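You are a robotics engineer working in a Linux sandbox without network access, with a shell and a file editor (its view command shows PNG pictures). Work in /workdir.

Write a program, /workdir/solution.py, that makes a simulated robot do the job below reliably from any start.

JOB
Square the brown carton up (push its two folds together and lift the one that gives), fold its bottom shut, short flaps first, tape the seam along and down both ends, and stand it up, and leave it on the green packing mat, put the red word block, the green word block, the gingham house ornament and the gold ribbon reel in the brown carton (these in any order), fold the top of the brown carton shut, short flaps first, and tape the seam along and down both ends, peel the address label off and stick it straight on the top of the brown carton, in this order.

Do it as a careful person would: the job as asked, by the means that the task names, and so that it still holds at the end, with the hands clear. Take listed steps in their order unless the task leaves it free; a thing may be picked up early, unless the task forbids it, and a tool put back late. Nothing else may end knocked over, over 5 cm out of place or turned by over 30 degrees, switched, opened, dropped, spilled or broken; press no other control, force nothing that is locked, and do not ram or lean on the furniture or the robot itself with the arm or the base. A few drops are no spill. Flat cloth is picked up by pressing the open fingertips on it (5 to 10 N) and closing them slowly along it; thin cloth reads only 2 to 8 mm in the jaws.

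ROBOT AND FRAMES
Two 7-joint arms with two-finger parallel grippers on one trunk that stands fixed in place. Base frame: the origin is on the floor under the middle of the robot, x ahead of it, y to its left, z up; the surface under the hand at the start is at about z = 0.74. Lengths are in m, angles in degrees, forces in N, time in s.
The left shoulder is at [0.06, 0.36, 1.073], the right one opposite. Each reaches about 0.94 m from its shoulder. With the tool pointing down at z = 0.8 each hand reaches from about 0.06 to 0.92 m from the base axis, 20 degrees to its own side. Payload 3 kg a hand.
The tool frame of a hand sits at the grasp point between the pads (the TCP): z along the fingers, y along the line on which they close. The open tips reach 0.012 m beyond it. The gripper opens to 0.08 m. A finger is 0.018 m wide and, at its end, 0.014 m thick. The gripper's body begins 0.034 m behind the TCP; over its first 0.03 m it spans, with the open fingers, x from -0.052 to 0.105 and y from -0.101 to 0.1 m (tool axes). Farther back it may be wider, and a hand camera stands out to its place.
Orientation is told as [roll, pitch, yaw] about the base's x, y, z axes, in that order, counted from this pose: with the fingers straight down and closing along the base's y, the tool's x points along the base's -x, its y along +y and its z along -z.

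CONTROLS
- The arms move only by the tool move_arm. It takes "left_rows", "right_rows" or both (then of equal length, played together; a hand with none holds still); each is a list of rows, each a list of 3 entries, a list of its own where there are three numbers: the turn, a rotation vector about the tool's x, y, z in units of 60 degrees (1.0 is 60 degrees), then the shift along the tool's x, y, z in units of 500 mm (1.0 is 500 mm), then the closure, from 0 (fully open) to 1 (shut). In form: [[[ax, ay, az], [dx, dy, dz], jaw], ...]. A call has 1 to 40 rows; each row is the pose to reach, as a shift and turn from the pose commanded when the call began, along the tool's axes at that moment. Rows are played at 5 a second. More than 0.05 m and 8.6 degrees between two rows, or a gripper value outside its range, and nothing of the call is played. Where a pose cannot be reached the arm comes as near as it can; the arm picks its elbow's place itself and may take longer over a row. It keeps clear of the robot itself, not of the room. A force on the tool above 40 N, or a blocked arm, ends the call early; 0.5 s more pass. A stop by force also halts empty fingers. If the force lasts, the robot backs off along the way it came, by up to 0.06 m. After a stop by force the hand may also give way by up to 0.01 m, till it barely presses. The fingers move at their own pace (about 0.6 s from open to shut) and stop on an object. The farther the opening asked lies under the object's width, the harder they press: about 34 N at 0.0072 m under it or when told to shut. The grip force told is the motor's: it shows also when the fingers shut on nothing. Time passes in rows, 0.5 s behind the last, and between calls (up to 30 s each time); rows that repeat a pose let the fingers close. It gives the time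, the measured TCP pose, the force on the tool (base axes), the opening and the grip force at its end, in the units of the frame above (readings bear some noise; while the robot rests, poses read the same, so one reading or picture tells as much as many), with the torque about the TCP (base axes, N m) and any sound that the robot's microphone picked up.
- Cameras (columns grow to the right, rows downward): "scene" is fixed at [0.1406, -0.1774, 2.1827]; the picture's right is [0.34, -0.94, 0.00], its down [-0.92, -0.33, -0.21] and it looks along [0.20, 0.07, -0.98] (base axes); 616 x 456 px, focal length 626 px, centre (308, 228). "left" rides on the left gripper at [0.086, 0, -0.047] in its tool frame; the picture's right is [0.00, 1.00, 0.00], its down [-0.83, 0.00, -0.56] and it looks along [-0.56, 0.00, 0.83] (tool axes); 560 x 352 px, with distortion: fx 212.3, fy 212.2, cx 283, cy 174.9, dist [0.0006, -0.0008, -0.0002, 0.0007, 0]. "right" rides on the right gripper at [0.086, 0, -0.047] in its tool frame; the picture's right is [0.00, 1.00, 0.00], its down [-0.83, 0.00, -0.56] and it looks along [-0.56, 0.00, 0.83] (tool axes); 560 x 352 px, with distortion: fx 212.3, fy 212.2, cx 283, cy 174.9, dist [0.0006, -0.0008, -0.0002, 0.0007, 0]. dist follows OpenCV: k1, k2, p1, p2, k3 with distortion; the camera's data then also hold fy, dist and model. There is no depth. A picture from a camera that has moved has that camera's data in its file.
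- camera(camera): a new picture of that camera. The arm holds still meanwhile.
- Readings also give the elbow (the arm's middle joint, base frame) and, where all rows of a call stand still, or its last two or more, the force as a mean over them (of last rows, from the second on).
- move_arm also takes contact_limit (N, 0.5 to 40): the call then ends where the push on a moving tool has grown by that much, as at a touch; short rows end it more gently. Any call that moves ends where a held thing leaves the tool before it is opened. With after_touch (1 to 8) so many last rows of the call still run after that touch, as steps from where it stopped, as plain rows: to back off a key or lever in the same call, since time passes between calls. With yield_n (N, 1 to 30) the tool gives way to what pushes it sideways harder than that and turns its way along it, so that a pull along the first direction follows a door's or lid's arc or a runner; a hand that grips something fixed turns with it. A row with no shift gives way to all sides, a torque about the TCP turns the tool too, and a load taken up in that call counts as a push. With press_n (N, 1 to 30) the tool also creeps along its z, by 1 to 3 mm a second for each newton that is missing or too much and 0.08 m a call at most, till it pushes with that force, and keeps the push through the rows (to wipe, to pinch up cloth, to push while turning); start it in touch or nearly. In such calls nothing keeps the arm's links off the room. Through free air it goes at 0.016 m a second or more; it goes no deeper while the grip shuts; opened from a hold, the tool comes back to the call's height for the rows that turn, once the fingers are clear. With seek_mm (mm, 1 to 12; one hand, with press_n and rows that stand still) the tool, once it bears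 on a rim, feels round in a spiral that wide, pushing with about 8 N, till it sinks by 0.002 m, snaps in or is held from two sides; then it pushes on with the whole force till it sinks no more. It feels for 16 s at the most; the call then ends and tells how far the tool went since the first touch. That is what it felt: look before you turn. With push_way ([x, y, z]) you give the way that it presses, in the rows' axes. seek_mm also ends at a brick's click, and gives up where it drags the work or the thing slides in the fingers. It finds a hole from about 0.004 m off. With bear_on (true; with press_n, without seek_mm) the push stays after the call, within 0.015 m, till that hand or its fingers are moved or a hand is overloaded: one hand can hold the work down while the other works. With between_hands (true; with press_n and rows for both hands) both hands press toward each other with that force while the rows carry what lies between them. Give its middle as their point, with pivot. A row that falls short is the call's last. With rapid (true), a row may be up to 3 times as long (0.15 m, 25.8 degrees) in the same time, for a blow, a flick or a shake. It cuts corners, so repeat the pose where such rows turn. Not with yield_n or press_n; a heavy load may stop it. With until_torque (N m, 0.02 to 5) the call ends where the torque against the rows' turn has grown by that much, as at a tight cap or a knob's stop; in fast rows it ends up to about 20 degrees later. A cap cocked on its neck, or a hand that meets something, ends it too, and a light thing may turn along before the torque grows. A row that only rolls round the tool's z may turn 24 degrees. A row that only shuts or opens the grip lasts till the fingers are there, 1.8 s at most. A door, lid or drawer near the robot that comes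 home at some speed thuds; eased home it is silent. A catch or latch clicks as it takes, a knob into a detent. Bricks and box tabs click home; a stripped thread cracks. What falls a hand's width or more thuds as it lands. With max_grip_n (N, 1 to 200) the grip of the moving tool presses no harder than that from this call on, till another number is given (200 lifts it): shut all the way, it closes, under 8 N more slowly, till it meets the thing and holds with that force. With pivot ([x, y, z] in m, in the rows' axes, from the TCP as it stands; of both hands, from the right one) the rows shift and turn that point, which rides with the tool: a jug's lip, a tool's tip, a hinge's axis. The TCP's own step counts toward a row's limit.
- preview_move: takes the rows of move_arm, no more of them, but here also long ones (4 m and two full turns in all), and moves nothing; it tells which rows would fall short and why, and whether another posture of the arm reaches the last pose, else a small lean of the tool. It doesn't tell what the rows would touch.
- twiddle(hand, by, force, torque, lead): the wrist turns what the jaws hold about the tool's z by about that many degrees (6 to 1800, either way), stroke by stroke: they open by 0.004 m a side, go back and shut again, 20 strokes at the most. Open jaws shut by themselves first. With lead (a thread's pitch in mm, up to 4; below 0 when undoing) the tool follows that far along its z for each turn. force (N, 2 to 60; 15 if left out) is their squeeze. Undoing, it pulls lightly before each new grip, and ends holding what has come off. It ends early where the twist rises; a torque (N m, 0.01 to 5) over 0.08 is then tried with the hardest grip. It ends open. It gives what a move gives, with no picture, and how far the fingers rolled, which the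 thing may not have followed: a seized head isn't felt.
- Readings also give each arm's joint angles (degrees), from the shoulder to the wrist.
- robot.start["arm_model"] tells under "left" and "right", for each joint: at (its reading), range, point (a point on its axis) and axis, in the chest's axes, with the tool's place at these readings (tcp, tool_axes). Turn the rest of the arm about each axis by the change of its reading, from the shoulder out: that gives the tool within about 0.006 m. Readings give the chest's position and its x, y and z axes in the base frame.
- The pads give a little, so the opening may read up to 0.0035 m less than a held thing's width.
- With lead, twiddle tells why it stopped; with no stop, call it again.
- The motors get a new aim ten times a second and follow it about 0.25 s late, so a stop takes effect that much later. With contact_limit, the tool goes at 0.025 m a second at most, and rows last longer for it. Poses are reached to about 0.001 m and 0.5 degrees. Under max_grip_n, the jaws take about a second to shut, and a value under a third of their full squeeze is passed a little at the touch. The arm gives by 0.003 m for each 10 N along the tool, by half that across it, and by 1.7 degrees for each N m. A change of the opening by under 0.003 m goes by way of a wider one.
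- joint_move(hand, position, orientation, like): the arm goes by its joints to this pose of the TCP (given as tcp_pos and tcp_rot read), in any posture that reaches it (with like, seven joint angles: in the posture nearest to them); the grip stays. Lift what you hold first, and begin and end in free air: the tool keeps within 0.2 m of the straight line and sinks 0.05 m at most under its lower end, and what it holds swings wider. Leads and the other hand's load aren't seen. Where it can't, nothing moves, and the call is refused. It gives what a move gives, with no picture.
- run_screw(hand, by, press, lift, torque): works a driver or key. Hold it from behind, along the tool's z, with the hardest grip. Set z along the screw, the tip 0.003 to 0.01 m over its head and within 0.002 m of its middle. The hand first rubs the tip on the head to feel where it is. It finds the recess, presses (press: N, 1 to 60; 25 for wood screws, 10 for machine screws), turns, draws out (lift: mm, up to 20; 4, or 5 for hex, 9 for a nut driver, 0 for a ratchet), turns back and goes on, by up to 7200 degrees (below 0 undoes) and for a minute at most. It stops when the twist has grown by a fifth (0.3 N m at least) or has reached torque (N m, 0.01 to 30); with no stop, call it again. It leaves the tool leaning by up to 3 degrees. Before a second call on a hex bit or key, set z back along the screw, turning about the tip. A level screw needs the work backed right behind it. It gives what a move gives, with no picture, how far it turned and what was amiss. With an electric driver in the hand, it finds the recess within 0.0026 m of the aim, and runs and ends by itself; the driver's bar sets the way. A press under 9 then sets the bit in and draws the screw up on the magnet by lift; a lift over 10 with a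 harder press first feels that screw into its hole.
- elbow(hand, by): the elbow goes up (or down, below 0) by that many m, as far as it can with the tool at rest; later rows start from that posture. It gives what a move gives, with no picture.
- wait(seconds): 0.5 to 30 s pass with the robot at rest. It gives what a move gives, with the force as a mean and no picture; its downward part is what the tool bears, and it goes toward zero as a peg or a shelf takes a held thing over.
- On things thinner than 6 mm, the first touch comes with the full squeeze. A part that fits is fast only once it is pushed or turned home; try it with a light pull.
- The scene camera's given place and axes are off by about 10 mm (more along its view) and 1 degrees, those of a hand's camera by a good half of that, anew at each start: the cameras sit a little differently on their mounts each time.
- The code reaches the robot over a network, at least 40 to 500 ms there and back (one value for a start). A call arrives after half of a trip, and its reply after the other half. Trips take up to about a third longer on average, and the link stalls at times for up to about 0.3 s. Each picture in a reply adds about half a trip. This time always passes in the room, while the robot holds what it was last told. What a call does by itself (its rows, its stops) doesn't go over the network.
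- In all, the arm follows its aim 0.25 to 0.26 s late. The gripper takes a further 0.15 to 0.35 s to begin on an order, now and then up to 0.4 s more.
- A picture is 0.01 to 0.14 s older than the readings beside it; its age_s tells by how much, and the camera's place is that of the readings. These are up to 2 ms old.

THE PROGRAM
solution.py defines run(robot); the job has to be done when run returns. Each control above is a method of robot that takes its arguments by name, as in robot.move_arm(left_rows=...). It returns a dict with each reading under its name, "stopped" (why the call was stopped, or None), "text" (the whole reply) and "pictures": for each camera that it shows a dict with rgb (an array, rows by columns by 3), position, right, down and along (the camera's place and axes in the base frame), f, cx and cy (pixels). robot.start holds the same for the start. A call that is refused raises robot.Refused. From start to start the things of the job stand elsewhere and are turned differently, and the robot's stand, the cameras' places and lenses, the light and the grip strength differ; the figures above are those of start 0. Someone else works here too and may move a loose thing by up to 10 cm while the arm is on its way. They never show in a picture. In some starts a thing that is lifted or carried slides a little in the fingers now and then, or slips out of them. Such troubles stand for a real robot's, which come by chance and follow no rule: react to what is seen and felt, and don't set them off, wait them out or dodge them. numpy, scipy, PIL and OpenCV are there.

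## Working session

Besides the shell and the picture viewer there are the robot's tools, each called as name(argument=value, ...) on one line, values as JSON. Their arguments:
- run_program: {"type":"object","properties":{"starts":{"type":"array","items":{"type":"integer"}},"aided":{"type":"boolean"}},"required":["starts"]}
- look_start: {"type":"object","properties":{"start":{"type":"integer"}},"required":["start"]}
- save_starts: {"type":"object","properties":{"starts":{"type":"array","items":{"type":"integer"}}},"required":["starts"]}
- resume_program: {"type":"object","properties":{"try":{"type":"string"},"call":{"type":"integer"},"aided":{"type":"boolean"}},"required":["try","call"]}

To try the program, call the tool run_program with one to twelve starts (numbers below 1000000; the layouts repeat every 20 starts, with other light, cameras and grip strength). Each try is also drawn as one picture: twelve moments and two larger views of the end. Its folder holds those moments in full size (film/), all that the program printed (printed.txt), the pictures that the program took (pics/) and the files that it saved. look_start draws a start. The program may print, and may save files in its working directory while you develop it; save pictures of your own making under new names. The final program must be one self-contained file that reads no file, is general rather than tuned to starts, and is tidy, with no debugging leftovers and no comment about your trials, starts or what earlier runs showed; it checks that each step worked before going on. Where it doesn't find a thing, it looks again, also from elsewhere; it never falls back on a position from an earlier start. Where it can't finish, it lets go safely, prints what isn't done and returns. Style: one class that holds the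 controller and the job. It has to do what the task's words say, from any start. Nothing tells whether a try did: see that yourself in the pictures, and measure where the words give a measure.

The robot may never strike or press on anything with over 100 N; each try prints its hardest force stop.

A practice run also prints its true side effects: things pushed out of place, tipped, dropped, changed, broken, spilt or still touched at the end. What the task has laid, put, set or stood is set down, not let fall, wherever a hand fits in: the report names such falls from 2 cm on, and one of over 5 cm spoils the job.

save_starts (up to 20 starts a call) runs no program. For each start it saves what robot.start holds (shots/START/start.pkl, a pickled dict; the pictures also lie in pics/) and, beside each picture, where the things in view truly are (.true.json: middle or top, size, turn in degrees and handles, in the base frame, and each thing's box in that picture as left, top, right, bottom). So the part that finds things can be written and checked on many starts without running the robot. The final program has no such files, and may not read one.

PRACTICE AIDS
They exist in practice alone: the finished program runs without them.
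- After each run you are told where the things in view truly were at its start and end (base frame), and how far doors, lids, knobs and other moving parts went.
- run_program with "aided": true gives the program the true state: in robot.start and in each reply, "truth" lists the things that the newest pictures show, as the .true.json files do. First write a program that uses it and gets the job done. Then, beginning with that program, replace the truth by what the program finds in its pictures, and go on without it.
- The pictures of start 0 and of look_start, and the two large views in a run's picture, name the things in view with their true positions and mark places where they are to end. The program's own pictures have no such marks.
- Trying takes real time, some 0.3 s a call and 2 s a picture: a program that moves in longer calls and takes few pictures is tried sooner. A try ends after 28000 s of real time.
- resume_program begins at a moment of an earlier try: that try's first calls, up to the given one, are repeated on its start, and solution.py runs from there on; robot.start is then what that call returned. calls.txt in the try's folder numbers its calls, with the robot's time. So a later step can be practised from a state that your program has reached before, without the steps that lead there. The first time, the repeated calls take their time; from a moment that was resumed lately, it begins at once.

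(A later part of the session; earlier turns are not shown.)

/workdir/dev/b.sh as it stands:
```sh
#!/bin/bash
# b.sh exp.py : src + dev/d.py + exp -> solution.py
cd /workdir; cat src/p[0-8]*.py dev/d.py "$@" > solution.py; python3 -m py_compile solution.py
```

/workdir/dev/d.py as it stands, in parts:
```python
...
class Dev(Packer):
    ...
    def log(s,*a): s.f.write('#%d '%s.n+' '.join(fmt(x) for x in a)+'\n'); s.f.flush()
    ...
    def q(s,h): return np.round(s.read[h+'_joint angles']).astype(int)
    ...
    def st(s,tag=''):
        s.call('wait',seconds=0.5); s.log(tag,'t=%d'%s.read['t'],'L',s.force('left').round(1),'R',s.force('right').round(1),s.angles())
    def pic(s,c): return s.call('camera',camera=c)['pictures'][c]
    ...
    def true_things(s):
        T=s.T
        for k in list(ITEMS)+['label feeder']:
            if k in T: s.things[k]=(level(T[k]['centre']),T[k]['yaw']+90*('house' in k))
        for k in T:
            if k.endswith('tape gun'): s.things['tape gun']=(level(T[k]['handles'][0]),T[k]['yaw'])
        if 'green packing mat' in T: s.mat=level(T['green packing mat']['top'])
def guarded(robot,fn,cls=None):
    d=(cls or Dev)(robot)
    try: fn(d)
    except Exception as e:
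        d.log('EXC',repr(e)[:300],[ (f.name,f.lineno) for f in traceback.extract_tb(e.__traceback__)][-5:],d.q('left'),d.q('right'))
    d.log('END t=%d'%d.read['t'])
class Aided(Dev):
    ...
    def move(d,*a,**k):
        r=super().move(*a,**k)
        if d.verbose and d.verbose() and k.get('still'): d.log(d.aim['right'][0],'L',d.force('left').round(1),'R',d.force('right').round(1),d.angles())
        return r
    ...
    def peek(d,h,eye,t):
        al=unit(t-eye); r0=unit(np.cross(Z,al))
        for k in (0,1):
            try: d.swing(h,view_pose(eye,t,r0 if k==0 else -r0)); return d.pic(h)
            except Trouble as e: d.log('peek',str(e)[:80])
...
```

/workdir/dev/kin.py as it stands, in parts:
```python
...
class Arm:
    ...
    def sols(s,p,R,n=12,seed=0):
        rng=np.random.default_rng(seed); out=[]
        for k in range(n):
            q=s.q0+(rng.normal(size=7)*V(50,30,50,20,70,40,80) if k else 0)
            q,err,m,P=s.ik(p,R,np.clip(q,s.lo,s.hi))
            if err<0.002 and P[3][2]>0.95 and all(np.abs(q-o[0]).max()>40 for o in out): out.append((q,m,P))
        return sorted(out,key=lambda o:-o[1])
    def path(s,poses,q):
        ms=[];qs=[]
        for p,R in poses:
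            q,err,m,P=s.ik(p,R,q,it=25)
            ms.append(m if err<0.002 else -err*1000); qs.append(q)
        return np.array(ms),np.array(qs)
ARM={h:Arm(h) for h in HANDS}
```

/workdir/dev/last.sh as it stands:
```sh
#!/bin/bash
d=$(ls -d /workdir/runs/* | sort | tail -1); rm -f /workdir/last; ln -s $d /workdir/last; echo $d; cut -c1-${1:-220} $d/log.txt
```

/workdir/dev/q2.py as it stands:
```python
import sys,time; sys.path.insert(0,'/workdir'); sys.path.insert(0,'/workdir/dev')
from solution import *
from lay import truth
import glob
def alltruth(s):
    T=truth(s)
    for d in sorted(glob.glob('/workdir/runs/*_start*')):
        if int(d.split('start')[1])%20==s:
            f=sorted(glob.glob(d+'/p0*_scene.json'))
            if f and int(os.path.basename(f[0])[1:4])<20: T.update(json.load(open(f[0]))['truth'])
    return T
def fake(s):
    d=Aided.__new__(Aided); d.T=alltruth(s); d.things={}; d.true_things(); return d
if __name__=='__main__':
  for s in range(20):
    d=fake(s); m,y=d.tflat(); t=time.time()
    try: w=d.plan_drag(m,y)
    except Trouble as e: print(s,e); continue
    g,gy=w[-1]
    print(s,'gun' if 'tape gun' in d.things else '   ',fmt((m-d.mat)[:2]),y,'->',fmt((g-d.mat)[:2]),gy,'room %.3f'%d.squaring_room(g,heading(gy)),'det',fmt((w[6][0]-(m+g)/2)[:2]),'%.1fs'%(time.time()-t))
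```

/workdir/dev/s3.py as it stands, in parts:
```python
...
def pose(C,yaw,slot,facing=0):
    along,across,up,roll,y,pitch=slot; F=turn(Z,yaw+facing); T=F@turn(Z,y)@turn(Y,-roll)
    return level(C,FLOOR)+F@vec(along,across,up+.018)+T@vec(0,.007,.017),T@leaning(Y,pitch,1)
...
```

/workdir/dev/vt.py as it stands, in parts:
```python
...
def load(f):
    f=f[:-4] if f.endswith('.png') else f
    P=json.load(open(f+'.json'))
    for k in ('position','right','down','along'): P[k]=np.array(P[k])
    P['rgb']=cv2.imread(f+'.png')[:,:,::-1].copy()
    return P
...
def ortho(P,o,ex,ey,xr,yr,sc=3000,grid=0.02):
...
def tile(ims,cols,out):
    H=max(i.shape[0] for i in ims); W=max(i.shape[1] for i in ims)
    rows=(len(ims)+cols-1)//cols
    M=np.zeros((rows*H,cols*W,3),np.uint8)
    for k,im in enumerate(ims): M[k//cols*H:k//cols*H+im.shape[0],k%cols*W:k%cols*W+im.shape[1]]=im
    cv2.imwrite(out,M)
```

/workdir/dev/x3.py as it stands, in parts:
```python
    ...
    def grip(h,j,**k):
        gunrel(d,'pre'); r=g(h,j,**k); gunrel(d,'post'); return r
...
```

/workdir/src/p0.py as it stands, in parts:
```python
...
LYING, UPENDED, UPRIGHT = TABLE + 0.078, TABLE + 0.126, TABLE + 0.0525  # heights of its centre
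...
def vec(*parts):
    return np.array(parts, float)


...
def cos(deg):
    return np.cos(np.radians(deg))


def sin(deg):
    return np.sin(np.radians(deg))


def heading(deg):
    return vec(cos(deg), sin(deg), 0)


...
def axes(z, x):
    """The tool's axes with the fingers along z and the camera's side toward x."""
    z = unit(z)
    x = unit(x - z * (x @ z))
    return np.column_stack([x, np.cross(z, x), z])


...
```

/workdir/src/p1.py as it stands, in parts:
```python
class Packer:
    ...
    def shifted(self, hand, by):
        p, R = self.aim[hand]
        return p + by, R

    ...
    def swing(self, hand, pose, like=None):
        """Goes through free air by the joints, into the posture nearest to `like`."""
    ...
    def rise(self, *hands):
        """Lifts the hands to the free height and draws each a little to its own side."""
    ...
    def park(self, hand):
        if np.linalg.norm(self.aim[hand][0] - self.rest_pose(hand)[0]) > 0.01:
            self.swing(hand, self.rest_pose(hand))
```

resume_program(try="052_start0", call=619, aided=true)

```text
start 0: the program ran to its end; ended at 1363 s after 6 calls; force stops 0; side effects: none; picture: runs/053_start0/film.png
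truly, at the start (base frame, m): green packing mat top [0.466, -0.185, 0.74], turned -90.0 degrees; red word block middle [0.48, 0.197, 0.758], turned 6.0 degrees; brown carton inside top [0.416, -0.161, 0.818], turned -80.0 degrees; green word block middle [0.363, 0.28, 0.758], turned -130.0 degrees; gingham house ornament middle [0.381, 0.039, 0.751], turned -166.0 degrees; gold ribbon reel middle [0.38, 0.152, 0.754], turned 53.0 degrees; address label middle [0.611, 0.14, 0.815], turned -110.0 degrees; label feeder middle [0.647, 0.127, 0.777], turned -110.0 degrees; brown carton back top flap middle [0.574, -0.286, 0.751], turned to 0.0 degrees (shut 90.0, open 0.0); brown carton back wall middle [0.486, -0.301, 0.751], turned to 178.0 degrees (shut 90.0, open 0.0); red tape gun middle [0.491, -0.519, 0.769], turned 24.0 degrees; brown carton back bottom flap middle [0.399, -0.316, 0.751], turned to 0.0 degrees (shut 90.0, open 0.0); brown carton front top flap middle [0.548, -0.138, 0.742], turned to 0.0 degrees (shut 90.0, open 0.0); carton leaflet middle [0.868, -0.276, 0.873], turned -83.0 degrees; brown carton left top flap middle [0.538, -0.104, 0.748], turned to 0.0 degrees (shut 90.0, open 0.0); brown carton left wall middle [0.454, -0.119, 0.748], turned to 2.0 degrees (shut 90.0, open 0.0)
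truly, at the end (base frame, m): brown carton middle [0.573, -0.164, 0.792], turned -90.0 degrees; address label middle [0.611, 0.14, 0.815], turned -110.0 degrees; label feeder middle [0.647, 0.127, 0.777], turned -110.0 degrees; brown carton left wall middle [0.497, -0.053, 0.792], turned to 89.7 degrees (shut 90.0, open 0.0); brown carton left top flap middle [0.497, -0.091, 0.837], turned to 93.1 degrees (shut 90.0, open 0.0); brown carton front top flap middle [0.535, -0.164, 0.843], turned to 90.5 degrees (shut 90.0, open 0.0); brown carton back top flap middle [0.458, -0.165, 0.843], turned to 90.5 degrees (shut 90.0, open 0.0); brown carton back wall middle [0.42, -0.165, 0.792], turned to 90.3 degrees (shut 90.0, open 0.0); brown carton right top flap middle [0.497, -0.238, 0.836], turned to 94.7 degrees (shut 90.0, open 0.0); brown carton right wall middle [0.496, -0.276, 0.792], turned to 89.7 degrees (shut 90.0, open 0.0)
truly, parts that move: brown carton back top flap turns from 90 (shut) to 0 (open) degrees: 0 at the start, 0 to 90.6 on the way, 90.5 at the end; brown carton back wall turns from 90 (shut) to 0 (open) degrees: 178 at the start, 90.2 to 178 on the way, 90.3 at the end; brown carton back bottom flap turns from 90 (shut) to 0 (open) degrees: 0 at the start, 0 to 0 on the way, 0 at the end; brown carton front top flap turns from 90 (shut) to 0 (open) degrees: 0 at the start, 0 to 90.6 on the way, 90.5 at the end; brown carton left top flap turns from 90 (shut) to 0 (open) degrees: 0 at the start, 0 to 94.5 on the way, 93.1 at the end; brown carton left wall turns from 90 (shut) to 0 (open) degrees: 2 at the start, 2 to 89.8 on the way, 89.7 at the end; brown carton right wall turns from 90 (shut) to 0 (open) degrees: 89.7 at the start, 89.7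 to 89.8 on the way, 89.7 at the end; brown carton right top flap turns from 90 (shut) to 0 (open) degrees: 94.9 at the start, 94.7 to 94.9 on the way, 94.7 at the end
```

```bash
cd /workdir; dev/last.sh 300; dev/m 3 1 $(cd last; ls p*_[lr]*.png)
```

```text
/workdir/runs/053_start0
#6 EXC Trouble('the left arm cannot get there: it found no way there; nothing moved') [('guarded', 824), ('job', 902), ('swing', 258)] [17,-25,0,143,0,62,18] [32,29,11,111,34,16,-60]
#6 END t=1362
```

View /workdir/view/a.png

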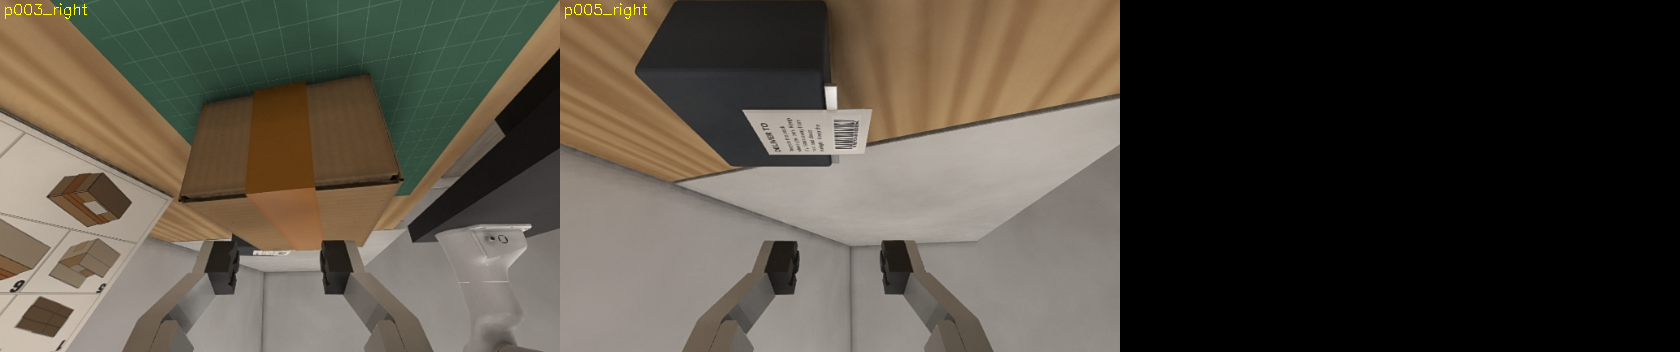

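```bash
cd /workdir/dev; cat kin.py | head -80; cat mock.py
```

```text
import numpy as np, pickle, sys
sys.path.insert(0,'/workdir/dev')
from core import *
AM=pickle.load(open('/workdir/shots/0/start.pkl','rb'))['arm_model']
CH=V(0,0,1.0729)
def rod(a,t):
    K=np.array([[0,-a[2],a[1]],[a[2],0,-a[0]],[-a[1],a[0],0]]); return np.eye(3)+np.sin(t)*K+(1-np.cos(t))*K@K
class Arm:
    def __init__(s,h):
        m=AM[h]; s.q0=np.array(m['at']); s.lo,s.hi=np.array(m['range']).T
        s.P=np.array(m['point'])+CH; s.A=np.array([unit(a) for a in m['axis']]); s.t=np.array(m['tcp'])+CH; s.R=Rot.from_matrix(np.array(m['tool_axes']).T).as_matrix()
    def fk(s,q):
        R=np.eye(3); t=np.zeros(3); P=[];A=[]
        for i in range(7):
            P.append(R@s.P[i]+t); A.append(R@s.A[i])
            Ri=rod(s.A[i],np.radians(q[i]-s.q0[i])); t=t+R@(s.P[i]-Ri@s.P[i]); R=R@Ri
        return R@s.t+t,R@s.R,np.array(P),np.array(A)
    def ik(s,p,R,q,it=60,null=0.3):
        q=np.array(q,float); mid=(s.lo+s.hi)/2; half=(s.hi-s.lo)/2
        for k in range(it):
            t,Rr,P,A=s.fk(q)
            e=np.r_[p-t,0.3*Rot.from_matrix(R@Rr.T).as_rotvec()]
            J=np.vstack([np.cross(A,t-P).T,0.3*A.T])
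            Ji=J.T@np.linalg.inv(J@J.T+1e-4*np.eye(6))
            g=-((q-mid)/half)**5*(null if k<it-8 else 0)
            dq=Ji@e+(np.eye(7)-Ji@J)@g
            dq*=min(1,0.3/(np.abs(dq).max()+1e-9))
            q=np.clip(q+np.degrees(dq),s.lo,s.hi)
        t,Rr,P,A=s.fk(q)
        err=np.linalg.norm(p-t)+0.3*np.linalg.norm(Rot.from_matrix(R@Rr.T).as_rotvec())
        return q,err,np.minimum(q-s.lo,s.hi-q).min(),P
    def sols(s,p,R,n=12,seed=0):
        rng=np.random.default_rng(seed); out=[]
        for k in range(n):
            q=s.q0+(rng.normal(size=7)*V(50,30,50,20,70,40,80) if k else 0)
            q,err,m,P=s.ik(p,R,np.clip(q,s.lo,s.hi))
            if err<0.002 and P[3][2]>0.95 and all(np.abs(q-o[0]).max()>40 for o in out): out.append((q,m,P))
        return sorted(out,key=lambda o:-o[1])
    def path(s,poses,q):
        ms=[];qs=[]
        for p,R in poses:
            q,err,m,P=s.ik(p,R,q,it=25)
            ms.append(m if err<0.002 else -err*1000); qs.append(q)
        return np.array(ms),np.array(qs)
ARM={h:Arm(h) for h in HANDS}
import sys; sys.path.insert(0,'/workdir'); sys.path.insert(0,'/workdir/dev')
import kin
from solution import *
from q2 import alltruth
K=np.linspace(0,1,8)[:,None]
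def links(h,q):
    t,R,P,A=kin.ARM[h].fk(q); e=P[1]+A[2]*np.sign(A[2]@(P[3]-P[1]))*0.316; f=P[4]-A[4]*np.sign(A[4]@(P[4]-P[3]))*0.3
    segs=[(P[1],P[1]+(e-P[1])*0.8),(P[3]-0.05*A[3],P[3]+0.05*A[3]),(f,P[4]),(P[4]-0.04*A[5],P[4]+0.04*A[5]),(t-R[:,2]*0.12,t-R[:,2]*0.25)]
    return np.vstack([a+K*(b-a) for a,b in segs])
BOX=np.array([(x,y,z) for x in(-.025,.025) for y in np.linspace(-.102,.102,9) for z in(-.037,-.1)])
class Mock(Packer):
    def __init__(s,lay):
        s.T=alltruth(lay); s.things={}; Dev.true_things(s); s.sounds=''; s.centre=None
        if 'tape gun' not in s.things: s.things['tape gun']=(s.mat+vec(-0.04,-0.32,0),5)
        s.qs={h:kin.ARM[h].q0.copy() for h in HANDS}; s.aim={h:s.rest_pose(h) for h in HANDS}; s.jaw={h:0. for h in HANDS}; s.read={}
        s.rep={}; s.stage('init'); s.skip=()
        for h in HANDS: s.swing(h,s.aim[h])
    def stage(s,n): 
        s.cur=s.rep.setdefault(n,dict(m=99,c=1,a=1,hh=1))
        if n!='init' and n[0]!='+': s.park('left'); s.park('right')
    def pose(s,h): return s.aim[h]
    def force(s,h): return s.u*SIDE[h]*5
    def check(s,hs):
        c=s.cur
        for h in hs:
            q,err,m,P=kin.ARM[h].ik(*s.aim[h],s.qs[h],it=10,null=0.1)
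            if err>0.002: q,err,m,P=kin.ARM[h].ik(*s.aim[h],q,it=40,null=0.1)
            s.qs[h]=q; m=m if err<0.002 else -err*1000
            if m<c['m']: c['m']=m; c['q']=h[0]+str(np.round(q).astype(int).tolist())
            pts=hand_points(*s.aim[h],s.jaw[h])
            for k,v in s.things.items():
                if k in s.skip: continue
                d=clearance(pts,{k:v})
                if d<c['c']: c['c']=d; c['w']=h[0]+':'+k.split()[-1]
            d=pts[:len(HAND_HULL),2].min()-TABLE
            if d<c['c']: c['c']=d; c['w']=h[0]+':table'
        c['a']=min(c['a'],np.linalg.norm(links('left',s.qs['left'])[:,None]-links('right',s.qs['right'])[None],axis=-1).min())
        a,b=[np.vstack([hand_points(*s.aim[h],s.jaw[h]),s.aim[h][0]+BOX@s.aim[h][1].T]) for h in HANDS]
        c['hh']=min(c['hh'],np.linalg.norm(a[:,None]-b[None],axis=-1).min())
    def play(s,rows,opt):
        n=len(next(iter(rows.values())))
        for i in sorted(set(range(2,n,3))|{n-1}):
            for h in rows: s.aim[h],s.jaw[h]=rows[h][i][:2],rows[h][i][2]
            s.check(rows)
        return {'stopped':'x' if 'contact_limit' in opt else None}
    class robot:
        class Refused(Exception): pass
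    def call(s,control,**a):
        if control=='joint_move':
            h=a['hand']; R=Rotation.from_euler('xyz',a['orientation'],degrees=True).as_matrix()@DOWN
            A=kin.ARM[h]; q,err=A.ik(vec(*a['position']),R,np.clip(a['like'],A.lo,A.hi),null=0.02)[:2]
            if err>0.002: q=min([o[0] for o in A.sols(vec(*a['position']),R)]+[q+1000],key=lambda q:np.linalg.norm(q-a['like']))
            s.qs[h]=q; s.aim[h]=(vec(*a['position']),R); s.check([h])
        return {'stopped':None}
def report(fn,lays=range(20)):
    import multiprocessing as mp
    global FN; FN=fn
    with mp.Pool(2) as p: R=p.map(one,list(lays))
    for st in R[0]:
        if st=='init': continue
        rs=[(l,r[st]) for l,r in zip(lays,R) if st in r]
        f=lambda k,n,g:' '.join(g(l,r) for l,r in sorted(rs,key=lambda x:x[1][k])[:n])
        w=min(rs,key=lambda x:x[1]['m'])[1]
        print('%-8s'%st,'joint',f('m',3,lambda l,r:'%d:%.0f'%(l,r['m'])),w.get('q'),'| clr',f('c',3,lambda l,r:'%d:%.0f%s'%(l,r['c']*1000,r.get('w'))),'| arm',f('a',1,lambda l,r:'%d:%.0f'%(l,r['a']*1000)),'| hand',f('hh',1,lambda l,r:'%d:%.0f'%(l,r['hh']*1000)))
def one(l):
    m=Mock(l); FN(m); return m.rep
```

```bash
cd /workdir/dev; cat > k6.py <<'E'
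from mock import *
A=kin.ARM['left']
for side in (1,-1):
  for th in (45,55):
    out=[]
    for l in (0,3,5,7,8,16,18,12):
        t=alltruth(l)['address label']; a=heading(t['yaw']+90); c=vec(*t['centre']); s=np.cross(Z,a)*side
        R=axes(a*cos(th)-Z*sin(th),s); p=c-a*0.023-0.012*R[:,2]
        so=A.sols(p,R,n=8); out.append('%d:%s'%(l,('%d'%so[0][1]+str(np.round(so[0][0]).astype(int).tolist()).replace(' ','')) if so else None))
    print(side,th,*out)
  for ay in (-90,-45,0,35):
    a=heading(ay); s=np.cross(Z,a)*side
    for th in (45,):
        R=axes(a*cos(th)-Z*sin(th),s); out=[]
        for c in ((.47,-.1),(.47,-.2),(.55,-.17)):
            so=A.sols(vec(*c,0.87)-0.035*a,R,n=8); out.append(('%d'%so[0][1]+str(np.round(so[0][0]).astype(int).tolist()).replace(' ','')) if so else None)
        print('  lay',ay,th,*out)
print(A.lo,A.hi)
E
OMP_NUM_THREADS=1 python3 k6.py
```

```text
1 45 0:19[-48,54,62,131,-144,34,13] 3:55[40,43,-11,99,-77,25,27] 5:61[38,35,-12,112,-78,32,39] 7:18[-47,33,56,141,-146,35,41] 8:31[-55,68,57,113,-123,11,-39] 16:60[43,38,-9,107,-79,31,35] 18:40[32,22,2,134,-107,33,55] 12:48[16,32,-4,115,-115,19,48]
1 55 0:39[-35,41,49,127,-124,20,8] 3:56[31,43,-3,99,-62,25,9] 5:60[31,34,-7,112,-65,28,24] 7:34[-37,28,45,136,-129,21,30] 8:27[121,-72,-116,116,-103,27,-60] 16:60[35,37,-3,107,-65,28,19] 18:41[32,22,-1,133,-94,22,41] 12:41[21,33,-13,115,-87,8,22]
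  lay -90 45 8[156,-51,-121,134,-30,-2,-134] 4[159,-81,-110,112,-88,24,-91] 6[157,-81,-110,106,-71,25,-110]
  lay -45 45 28[-19,44,62,129,-135,28,15] 39[17,37,35,112,-125,18,23] 40[6,44,40,106,-123,15,10]
  lay 0 45 49[42,23,14,124,-88,40,40] 64[50,34,14,107,-79,46,32] 63[48,36,6,104,-79,38,27]
  lay 35 45 65[49,33,15,106,-60,67,46] 51[57,48,14,82,-57,76,40] 50[53,49,10,80,-57,70,34]
-1 45 0:17[90,51,-59,130,146,28,-14] 3:55[42,44,-14,99,-75,23,-153] 5:60[47,37,-22,113,-73,27,-143] 7:17[-76,-70,113,140,146,32,14] 8:42[5,33,8,114,121,16,-53] 16:59[50,39,-18,108,-74,27,-146] 18:41[56,23,-21,133,-105,25,-122] 12:45[31,35,-20,113,-115,13,-125]
-1 55 0:38[77,40,-47,126,126,16,-6] 3:40[22,43,8,98,-70,30,-168] 5:52[32,34,-7,113,-64,27,-157] 7:35[-81,-60,113,139,127,30,22] 8:49[25,33,-10,115,98,16,-21] 16:48[34,37,-1,107,-66,29,-160] 18:41[54,23,-23,132,-89,15,-139] 12:40[23,33,-14,115,-86,8,-158]
  lay -90 45 47[13,25,32,126,85,21,-40] 61[76,34,-28,113,99,38,-30] 63[53,35,-12,105,86,37,-27]
  lay -45 45 29[-54,-61,110,130,134,33,7] 36[32,33,19,110,-127,12,-147] 39[90,45,-40,105,124,11,-6]
  lay 0 45 49[63,23,-8,125,-83,33,-140] 59[62,33,0,107,-73,40,-149] 55[57,36,-4,104,-74,34,-154]
  lay 35 45 66[61,32,1,107,-54,62,-137] 52[62,47,6,82,-51,73,-142] 50[57,48,3,80,-52,68,-147]
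[-164.  -99. -164.    6. -164.  -33. -209.] [164.  99. 164. 174. 164. 179. 119.]
```

```bash
cd /workdir; cat > dev/x4.py <<'E'
def lab(d,tag):
    t=d.T['address label']; p,R=d.pose('left'); d.log(tag,{k:v for k,v in t.items() if k not in('box','name')},'tool',(R.T@(vec(*t['centre'])-p)*1000).round(1),d.read['left_grip_width'],vec(*d.read['left_contact_force']),d.T['label feeder']['centre'])
def job(d):
    d.mat=vec(0.466,-0.185,0); d.u=heading(-90); d.centre=vec(0.497,-0.165,UPRIGHT); d.pic('scene'); d.true_things()
    t=d.T['address label']; a=heading(t['yaw']+90); c=vec(*t['centre']); s=np.cross(Z,a)
    tip=c-a*0.023
    R=axes(a*cos(55)-Z*sin(55),-s); p=tip-0.012*R[:,2]
    d.swing('left',(p-0.05*a+0.12*Z,R),[60,38,-30,120,120,16,-10]); d.log(d.q('left'))
    d.move(left=[(p-0.05*a,R,0.6)],speed=0.1); d.pic('left'); d.move(left=(p,R),speed=0.03); lab(d,'at'); d.log(d.q('left'))
    eye=tip-s*0.2+Z*0.07+0.07*a
    d.peek('right',eye,tip)
    d.pic('left')
    d.grip('left',1.0,max_grip_n=200); lab(d,'shut'); d.pic('right'); d.pic('left')
    for k in (0.01,0.025,0.05,0.08):
        d.move(left=(p-k*R[:,2],R),speed=0.02,still=3); lab(d,'pull')
        if k>0.02: d.pic('right')
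    d.pic('left'); d.st('HELD')
def run(robot): guarded(robot,job,Aided)
E
dev/b.sh dev/x4.py
```

```text
(no output)
```

resume_program(try="052_start0", call=619, aided=true)

```text
start 0: the program ran to its end; ended at 1371 s after 9 calls; force stops 1, the hardest at 40 N; side effects: order label is still touched; picture: runs/054_start0/film.png
truly, at the start (base frame, m): green packing mat top [0.466, -0.185, 0.74], turned -90.0 degrees; red word block middle [0.48, 0.197, 0.758], turned 6.0 degrees; brown carton inside top [0.416, -0.161, 0.818], turned -80.0 degrees; green word block middle [0.363, 0.28, 0.758], turned -130.0 degrees; gingham house ornament middle [0.381, 0.039, 0.751], turned -166.0 degrees; gold ribbon reel middle [0.38, 0.152, 0.754], turned 53.0 degrees; address label middle [0.611, 0.14, 0.815], turned -110.0 degrees; label feeder middle [0.647, 0.127, 0.777], turned -110.0 degrees; brown carton back top flap middle [0.574, -0.286, 0.751], turned to 0.0 degrees (shut 90.0, open 0.0); brown carton back wall middle [0.486, -0.301, 0.751], turned to 178.0 degrees (shut 90.0, open 0.0); red tape gun middle [0.491, -0.519, 0.769], turned 24.0 degrees; brown carton back bottom flap middle [0.399, -0.316, 0.751], turned to 0.0 degrees (shut 90.0, open 0.0); brown carton front top flap middle [0.548, -0.138, 0.742], turned to 0.0 degrees (shut 90.0, open 0.0); carton leaflet middle [0.868, -0.276, 0.873], turned -83.0 degrees; brown carton left top flap middle [0.538, -0.104, 0.748], turned to 0.0 degrees (shut 90.0, open 0.0); brown carton left wall middle [0.454, -0.119, 0.748], turned to 2.0 degrees (shut 90.0, open 0.0)
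truly, at the end (base frame, m): address label middle [0.617, 0.139, 0.827], turned -110.0 degrees; label feeder middle [0.647, 0.127, 0.777], turned -110.0 degrees; brown carton left top flap middle [0.497, -0.091, 0.837], turned to 93.1 degrees (shut 90.0, open 0.0); brown carton front top flap middle [0.535, -0.164, 0.843], turned to 90.5 degrees (shut 90.0, open 0.0); brown carton back top flap middle [0.458, -0.165, 0.843], turned to 90.5 degrees (shut 90.0, open 0.0); brown carton back wall middle [0.42, -0.165, 0.792], turned to 90.3 degrees (shut 90.0, open 0.0); carton leaflet middle [0.868, -0.276, 0.873], turned -83.0 degrees
truly, parts that move: brown carton back top flap turns from 90 (shut) to 0 (open) degrees: 0 at the start, 0 to 90.5 on the way, 90.5 at the end; brown carton back wall turns from 90 (shut) to 0 (open) degrees: 178 at the start, 90.3 to 178 on the way, 90.3 at the end; brown carton back bottom flap turns from 90 (shut) to 0 (open) degrees: 0 at the start, 0 to 0 on the way, 0 at the end; brown carton front top flap turns from 90 (shut) to 0 (open) degrees: 0 at the start, 0 to 90.5 on the way, 90.5 at the end; brown carton left top flap turns from 90 (shut) to 0 (open) degrees: 0 at the start, 0 to 93.1 on the way, 93.1 at the end; brown carton left wall turns from 90 (shut) to 0 (open) degrees: 2 at the start, 2 to 89.7 on the way, 89.7 at the end; brown carton right top flap turns from 90 (shut) to 0 (open) degrees: 94.7 at the start, 94.7 to 94.7 on the way, 94.7 at the end; brown carton right wall turns from 90 (shut) to 0 (open) degrees: 89.7 at the start, 89.7 to 89.7 on the way, 89.7 at the end
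```

```bash
cd /workdir; dev/last.sh 300; dev/m 3 1 $(cd last; ls p*_[lr]*.png)
```

```text
/workdir/runs/054_start0
#2 [61,7,-26,139,99,-6,5]
#5 at {'centre': [0.611, 0.14, 0.817], 'size': [0.06, 0.09, 0.0], 'yaw': -110.0, 'tilt': 0, 'foot_top_z': [0.815, 0.818]} tool [-0.2,-20.2,23.] 0.033 [-1.2,-0.4,0.] [0.647, 0.127, 0.777]
#5 [65,34,-35,123,131,10,-18]
#9  ! stopped in row 1 (left hand): the force on the tool passed its limit at 40 N (the readings are from after the stop); the commanded pose is now the measured one
#9 EXC Trouble('a move was stopped: stopped in row 1 (left hand): the force on the tool passed its limit at 40 N (the readings are from after the stop); the commanded pose is now the measured one') [('grip', 243), ('move_one', 232), ('move', 848), ('move', 205), ('play', 228)] [65,34,-36,123,131,10,
#9 END t=1370
```

View /workdir/view/a.png

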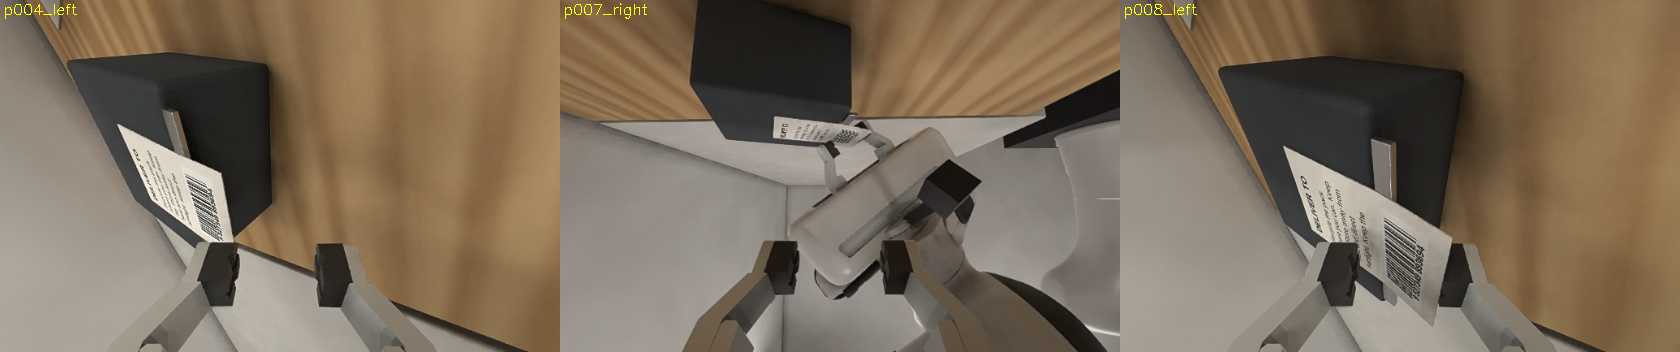

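```bash
cd /workdir; cat > /tmp/a.py <<'E'
import sys; sys.path.insert(0,'/workdir/dev')
from vt import *
a=np.array([np.cos(np.radians(-20)),np.sin(np.radians(-20)),0]); s=np.cross([0,0,1],a); o=np.array([0.611,0.14,0.815])
ims=[]
for f in ('runs/053_start0/p005_right','runs/054_start0/p004_left','runs/054_start0/p008_left'):
    ims.append(ortho(load(f),o,a,s,(-0.06,0.11),(-0.08,0.08),3300,0.01))
tile(ims,3,'view/a.png')
E
python3 /tmp/a.py
```

```text
(no output)
```

View /workdir/view/a.png

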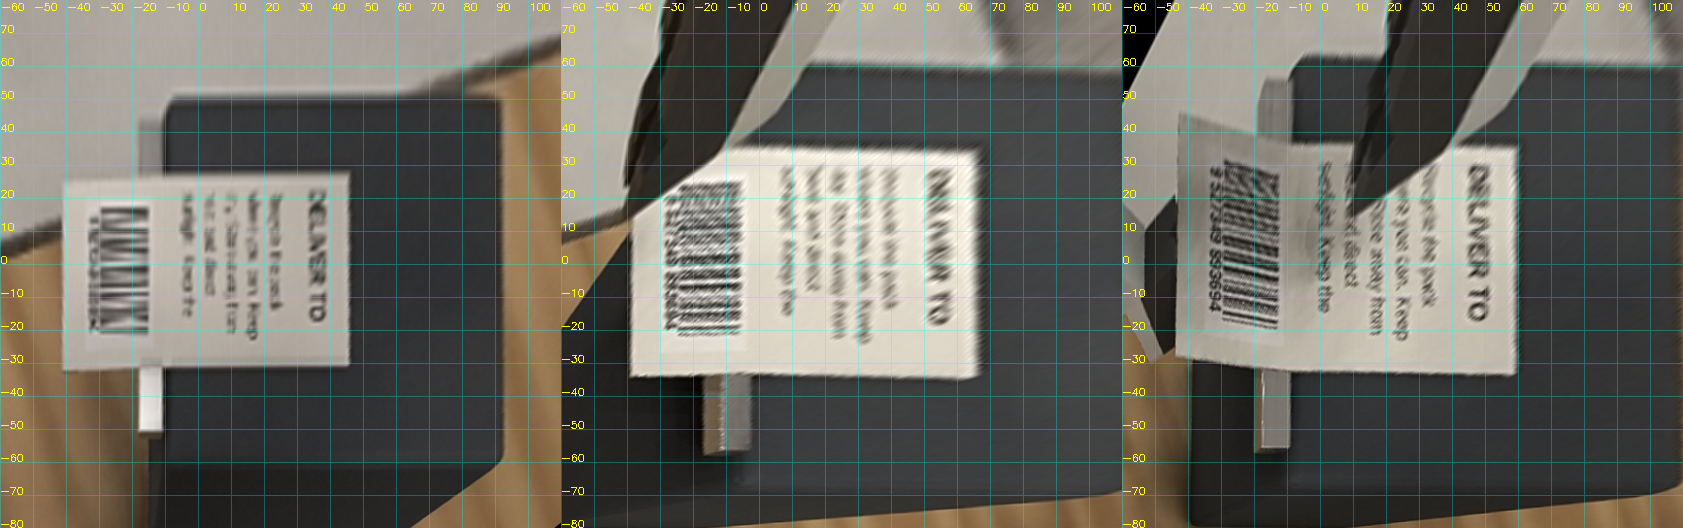

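```bash
cd /workdir; sed -i 's/tip=c-a\*0.023/tip=c-a*0.027+0.003*Z/' dev/x4.py; dev/b.sh dev/x4.py
```

```text
(no output)
```

resume_program(try="052_start0", call=619, aided=true)

```text
start 0: the program ran to its end; ended at 1386 s after 20 calls; force stops 0; side effects: order label is still touched; picture: runs/055_start0/film.png
truly, at the start (base frame, m): green packing mat top [0.466, -0.185, 0.74], turned -90.0 degrees; red word block middle [0.48, 0.197, 0.758], turned 6.0 degrees; brown carton inside top [0.416, -0.161, 0.818], turned -80.0 degrees; green word block middle [0.363, 0.28, 0.758], turned -130.0 degrees; gingham house ornament middle [0.381, 0.039, 0.751], turned -166.0 degrees; gold ribbon reel middle [0.38, 0.152, 0.754], turned 53.0 degrees; address label middle [0.611, 0.14, 0.815], turned -110.0 degrees; label feeder middle [0.647, 0.127, 0.777], turned -110.0 degrees; brown carton back top flap middle [0.574, -0.286, 0.751], turned to 0.0 degrees (shut 90.0, open 0.0); brown carton back wall middle [0.486, -0.301, 0.751], turned to 178.0 degrees (shut 90.0, open 0.0); red tape gun middle [0.491, -0.519, 0.769], turned 24.0 degrees; brown carton back bottom flap middle [0.399, -0.316, 0.751], turned to 0.0 degrees (shut 90.0, open 0.0); brown carton front top flap middle [0.548, -0.138, 0.742], turned to 0.0 degrees (shut 90.0, open 0.0); carton leaflet middle [0.868, -0.276, 0.873], turned -83.0 degrees; brown carton left top flap middle [0.538, -0.104, 0.748], turned to 0.0 degrees (shut 90.0, open 0.0); brown carton left wall middle [0.454, -0.119, 0.748], turned to 2.0 degrees (shut 90.0, open 0.0)
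truly, at the end (base frame, m): address label middle [0.557, 0.16, 0.857], turned -110.0 degrees; label feeder middle [0.647, 0.127, 0.777], turned -110.0 degrees; brown carton left top flap middle [0.497, -0.091, 0.837], turned to 93.1 degrees (shut 90.0, open 0.0); brown carton front top flap middle [0.535, -0.164, 0.843], turned to 90.5 degrees (shut 90.0, open 0.0); brown carton back top flap middle [0.458, -0.165, 0.843], turned to 90.5 degrees (shut 90.0, open 0.0); brown carton back wall middle [0.42, -0.165, 0.792], turned to 90.3 degrees (shut 90.0, open 0.0); carton leaflet middle [0.868, -0.276, 0.873], turned -83.0 degrees
truly, parts that move: brown carton back top flap turns from 90 (shut) to 0 (open) degrees: 0 at the start, 0 to 90.5 on the way, 90.5 at the end; brown carton back wall turns from 90 (shut) to 0 (open) degrees: 178 at the start, 90.3 to 178 on the way, 90.3 at the end; brown carton back bottom flap turns from 90 (shut) to 0 (open) degrees: 0 at the start, 0 to 0 on the way, 0 at the end; brown carton front top flap turns from 90 (shut) to 0 (open) degrees: 0 at the start, 0 to 90.5 on the way, 90.5 at the end; brown carton left top flap turns from 90 (shut) to 0 (open) degrees: 0 at the start, 0 to 93.1 on the way, 93.1 at the end; brown carton left wall turns from 90 (shut) to 0 (open) degrees: 2 at the start, 2 to 89.7 on the way, 89.7 at the end; brown carton right top flap turns from 90 (shut) to 0 (open) degrees: 94.7 at the start, 94.7 to 94.7 on the way, 94.7 at the end; brown carton right wall turns from 90 (shut) to 0 (open) degrees: 89.7 at the start, 89.7 to 89.7 on the way, 89.7 at the end
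```

```bash
cd /workdir; dev/last.sh 300; dev/m 3 1 $(cd last; ls p*_[lr]*.png)
```

```text
/workdir/runs/055_start0
#2 [62,6,-27,140,96,-6,8]
#5 at {'centre': [0.611, 0.14, 0.815], 'size': [0.06, 0.09, 0.0], 'yaw': -110.0, 'tilt': 0, 'foot_top_z': [0.815, 0.816]} tool [0.,-20.9,29.7] 0.032 [-0.2,-0.8,0.] [0.647, 0.127, 0.777]
#5 [67,34,-37,124,130,10,-17]
#9 shut {'centre': [0.606, 0.142, 0.84], 'size': [0.06, 0.09, 0.0], 'yaw': -110.0, 'tilt': 56, 'foot_top_z': [0.815, 0.864]} tool [-0.1,-22.3,13.2] 0.000 [2.1,-1.,21.4] [0.647, 0.127, 0.777]
#12 pull {'centre': [0.606, 0.143, 0.828], 'size': [0.06, 0.09, 0.0], 'yaw': -110.0, 'tilt': 29, 'foot_top_z': [0.813, 0.842]} tool [-0.9,-23.2,26.4] 0.000 [-0.9,-0.1,0.2] [0.647, 0.127, 0.777]
#13 pull {'centre': [0.6, 0.144, 0.833], 'size': [0.06, 0.09, 0.0], 'yaw': -110.0, 'tilt': 20, 'foot_top_z': [0.815, 0.85]} tool [0.,-21.,34.] 0.000 [-0.3,-0.4,0.1] [0.647, 0.127, 0.777]
#15 pull {'centre': [0.584, 0.15, 0.843], 'size': [0.06, 0.09, 0.0], 'yaw': -110.0, 'tilt': 38, 'foot_top_z': [0.815, 0.871]} tool [-0.3,-12.3,40.9] 0.000 [0.4,-0.4,0.3] [0.647, 0.127, 0.777]
#17 pull {'centre': [0.557, 0.16, 0.857], 'size': [0.06, 0.09, 0.0], 'yaw': -110.0, 'tilt': 59, 'foot_top_z': [0.819, 0.896]} tool [-0.1,3.3,43.1] 0.000 [0.3,-0.4,0.4] [0.647, 0.127, 0.777]
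#20 HELD t=1385 L [-0.1,0.2,0.] R [-0.2,0.1,0.1] btf=90 bw=90 ftf=90 ltf=93 lw=89 rtf=94 rw=89
#20 END t=1385
```

View /workdir/view/a.png

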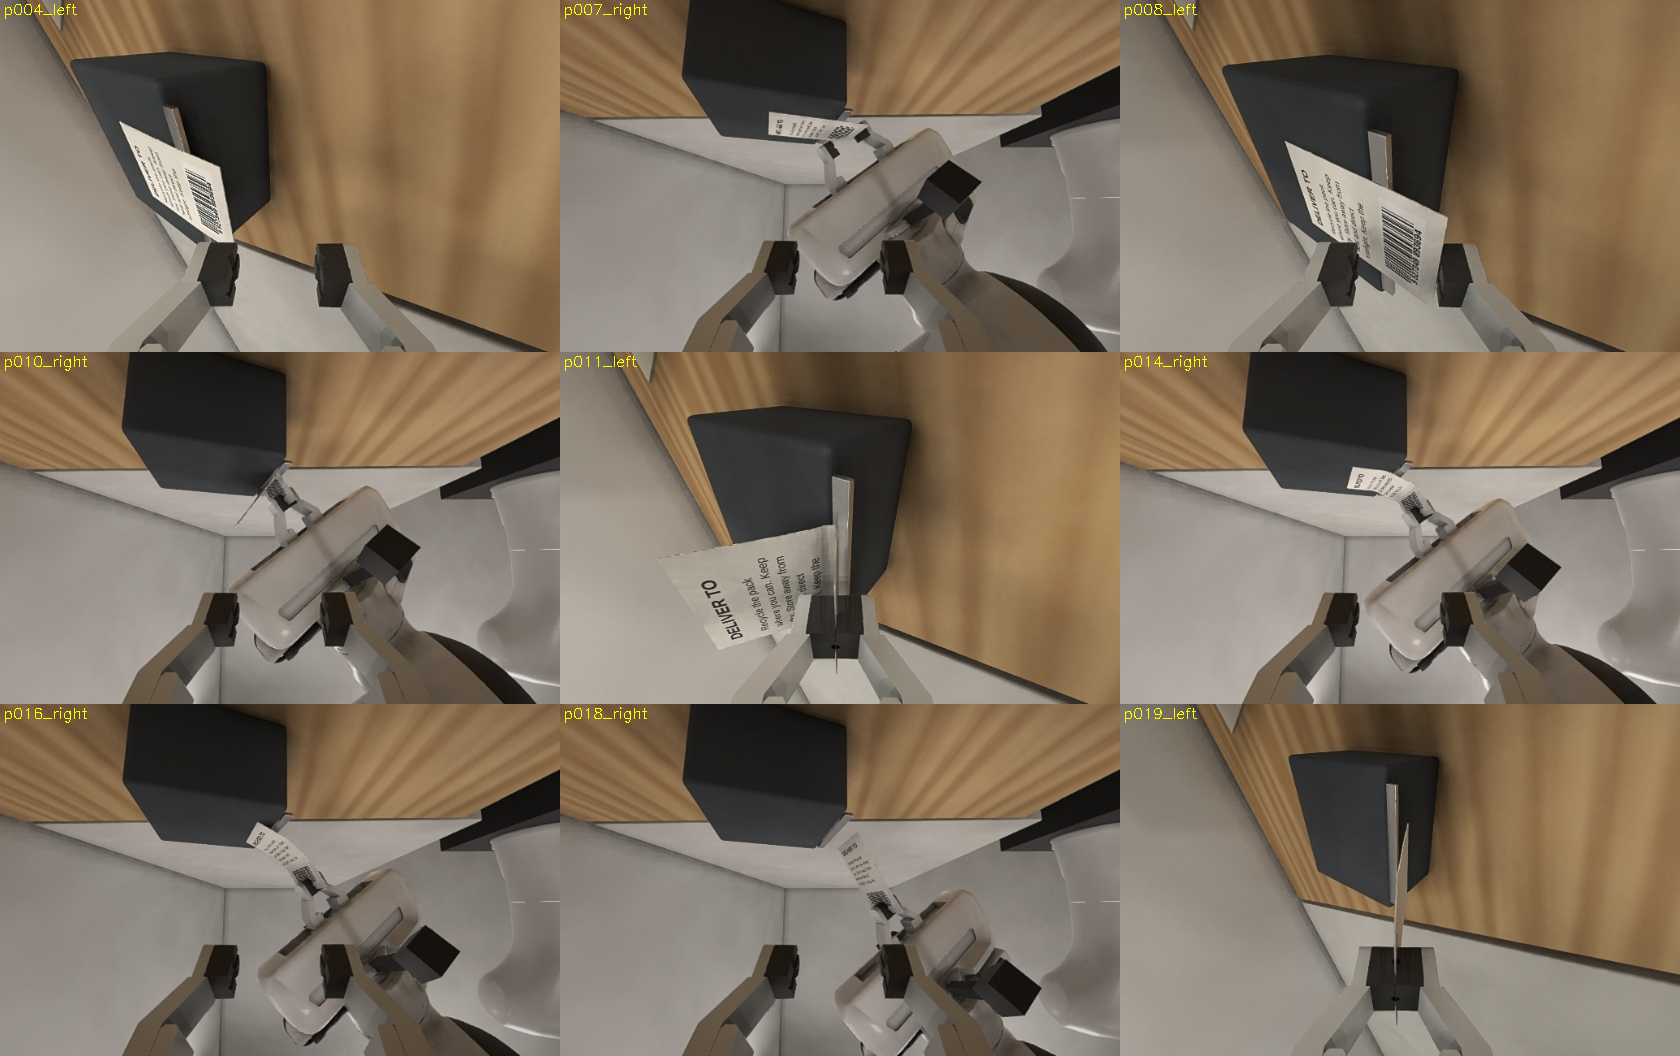

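```bash
cd /workdir; cat > dev/x4.py <<'E'
def lab(d,tag):
    t=d.T['address label']; p,R=d.pose('left'); c=vec(*t['centre'])-d.centre; d.log(tag,(vec(c@d.u,c@np.cross(Z,d.u),c[2]-0.0525)*1000).round(1),t['yaw'],t['tilt'],t['foot_top_z'],d.read['left_grip_width'],vec(*d.read['left_contact_force']))
def job(d):
    d.mat=vec(0.466,-0.185,0); d.u=heading(-90); d.centre=vec(0.497,-0.165,UPRIGHT); d.pic('scene'); d.true_things(); d.jaw['left']=1.0
    d.move(left=d.shifted('left',0.12*Z)); d.park('right')
    a=d.u; w=np.cross(Z,a); L=d.centre-0.034*w+0.0525*Z
    R=axes(a*cos(55)-Z*sin(55),-w)
    def at(ang,r=0.076): return L+0.045*a+r*(Z*sin(ang)-a*cos(ang))-0.012*R[:,2],R
    d.swing('left',(at(55)[0]+0.06*Z,R),[53,35,-12,105,86,37,-27]); d.log(d.q('left'))
    d.peek('right',L+0.14*a+0.12*w+0.1*Z,L)
    d.move(left=at(55),speed=0.05,still=2); lab(d,'touch'); d.pic('right')
    d.move(left=[at(k) for k in (48,40,32)],speed=0.02,still=2); lab(d,'half'); d.pic('right')
    d.move(left=[at(k,0.075) for k in (25,18,12)],speed=0.02,still=2); lab(d,'down'); d.pic('right'); d.pic('left')
    d.grip('left',0.8); lab(d,'open'); d.pic('left')
    d.move(left=d.shifted('left',-0.015*a),speed=0.01,still=2); lab(d,'back'); d.pic('left')
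    d.move(left=d.shifted('left',-0.03*a),speed=0.01,still=2); lab(d,'back'); d.pic('left'); d.pic('right')
    d.rise('left'); lab(d,'up'); d.pic('right'); d.st('LAID')
def run(robot): guarded(robot,job,Aided)
E
dev/b.sh dev/x4.py
```

```text
(no output)
```

resume_program(try="055_start0", call=639, aided=true)

```text
start 0: the program ran to its end; ended at 1426 s after 23 calls; force stops 0; side effects: none; picture: runs/056_start0/film.png
truly, at the start (base frame, m): green packing mat top [0.466, -0.185, 0.74], turned -90.0 degrees; red word block middle [0.48, 0.197, 0.758], turned 6.0 degrees; brown carton inside top [0.416, -0.161, 0.818], turned -80.0 degrees; green word block middle [0.363, 0.28, 0.758], turned -130.0 degrees; gingham house ornament middle [0.381, 0.039, 0.751], turned -166.0 degrees; gold ribbon reel middle [0.38, 0.152, 0.754], turned 53.0 degrees; address label middle [0.611, 0.14, 0.815], turned -110.0 degrees; label feeder middle [0.647, 0.127, 0.777], turned -110.0 degrees; brown carton back top flap middle [0.574, -0.286, 0.751], turned to 0.0 degrees (shut 90.0, open 0.0); brown carton back wall middle [0.486, -0.301, 0.751], turned to 178.0 degrees (shut 90.0, open 0.0); red tape gun middle [0.491, -0.519, 0.769], turned 24.0 degrees; brown carton back bottom flap middle [0.399, -0.316, 0.751], turned to 0.0 degrees (shut 90.0, open 0.0); brown carton front top flap middle [0.548, -0.138, 0.742], turned to 0.0 degrees (shut 90.0, open 0.0); carton leaflet middle [0.868, -0.276, 0.873], turned -83.0 degrees; brown carton left top flap middle [0.538, -0.104, 0.748], turned to 0.0 degrees (shut 90.0, open 0.0); brown carton left wall middle [0.454, -0.119, 0.748], turned to 2.0 degrees (shut 90.0, open 0.0)
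truly, at the end (base frame, m): brown carton middle [0.572, -0.162, 0.792], turned -91.0 degrees; address label middle [0.463, -0.157, 0.845], turned 179.0 degrees; brown carton right top flap middle [0.494, -0.234, 0.836], turned to 94.6 degrees (shut 90.0, open 0.0); brown carton front top flap middle [0.534, -0.161, 0.843], turned to 90.5 degrees (shut 90.0, open 0.0); brown carton back top flap middle [0.457, -0.16, 0.843], turned to 90.4 degrees (shut 90.0, open 0.0); brown carton left top flap middle [0.497, -0.087, 0.838], turned to 92.2 degrees (shut 90.0, open 0.0); brown carton right wall middle [0.493, -0.272, 0.792], turned to 89.7 degrees (shut 90.0, open 0.0); brown carton left wall middle [0.498, -0.049, 0.792], turned to 89.7 degrees (shut 90.0, open 0.0); brown carton back wall middle [0.419, -0.159, 0.793], turned to 90.3 degrees (shut 90.0, open 0.0); label feeder middle [0.647, 0.127, 0.777], turned -110.0 degrees; red tape gun middle [0.501, -0.513, 0.769], turned 24.0 degrees; carton leaflet middle [0.868, -0.276, 0.873], turned -83.0 degrees
truly, parts that move: brown carton back top flap turns from 90 (shut) to 0 (open) degrees: 0 at the start, 0 to 90.5 on the way, 90.4 at the end; brown carton back wall turns from 90 (shut) to 0 (open) degrees: 178 at the start, 90.3 to 178 on the way, 90.3 at the end; brown carton back bottom flap turns from 90 (shut) to 0 (open) degrees: 0 at the start, 0 to 0 on the way, 0 at the end; brown carton front top flap turns from 90 (shut) to 0 (open) degrees: 0 at the start, 0 to 90.5 on the way, 90.5 at the end; brown carton left top flap turns from 90 (shut) to 0 (open) degrees: 0 at the start, 0 to 93.1 on the way, 92.2 at the end; brown carton left wall turns from 90 (shut) to 0 (open) degrees: 2 at the start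, 2 to 89.7 on the way, 89.7 at the end; brown carton right top flap turns from 90 (shut) to 0 (open) degrees: 94.7 at the start, 94.6 to 94.7 on the way, 94.6 at the end; brown carton right wall turns from 90 (shut) to 0 (open) degrees: 89.7 at the start, 89.7 to 89.7 on the way, 89.7 at the end
```

```bash
cd /workdir; dev/last.sh 300; dev/m 3 1 $(cd last; ls p*_[lr]*.png)
```

```text
/workdir/runs/056_start0
#4 [72,18,-22,116,62,32,2]
#7 touch [18.,-33.,37.] -180.000 56 [0.844, 0.919] 0.000 [-0.4,-0.6,-0.7]
#9 half [9.,-34.,26.] -180.000 35 [0.844, 0.898] 0.000 [-0.2,-0.2,0.]
#11 down [3.,-33.,13.] -180.000 6 [0.844, 0.872] 0.000 [-0.1,-2.,-0.6]
#14 open [-1.,-33.,11.] -180.000 10 [0.844, 0.868] 0.016 [0.,0.4,0.8]
#16 back [-7.,-34.,7.] 179.000 10 [0.845, 0.859] 0.016 [1.,0.,-0.9]
#18 back [-8.,-34.,-0.] 179.000 0 [0.844, 0.845] 0.016 [0.7,0.,0.1]
#21 up [-8.,-34.,-0.] 179.000 0 [0.844, 0.845] 0.016 [-0.1,-0.1,-0.4]
#23 LAID t=1425 L [0.2,-0.1,0.] R [-0.1,-0.,0.1] btf=90 bw=90 ftf=90 ltf=92 lw=89 rtf=94 rw=89
#23 END t=1425
```

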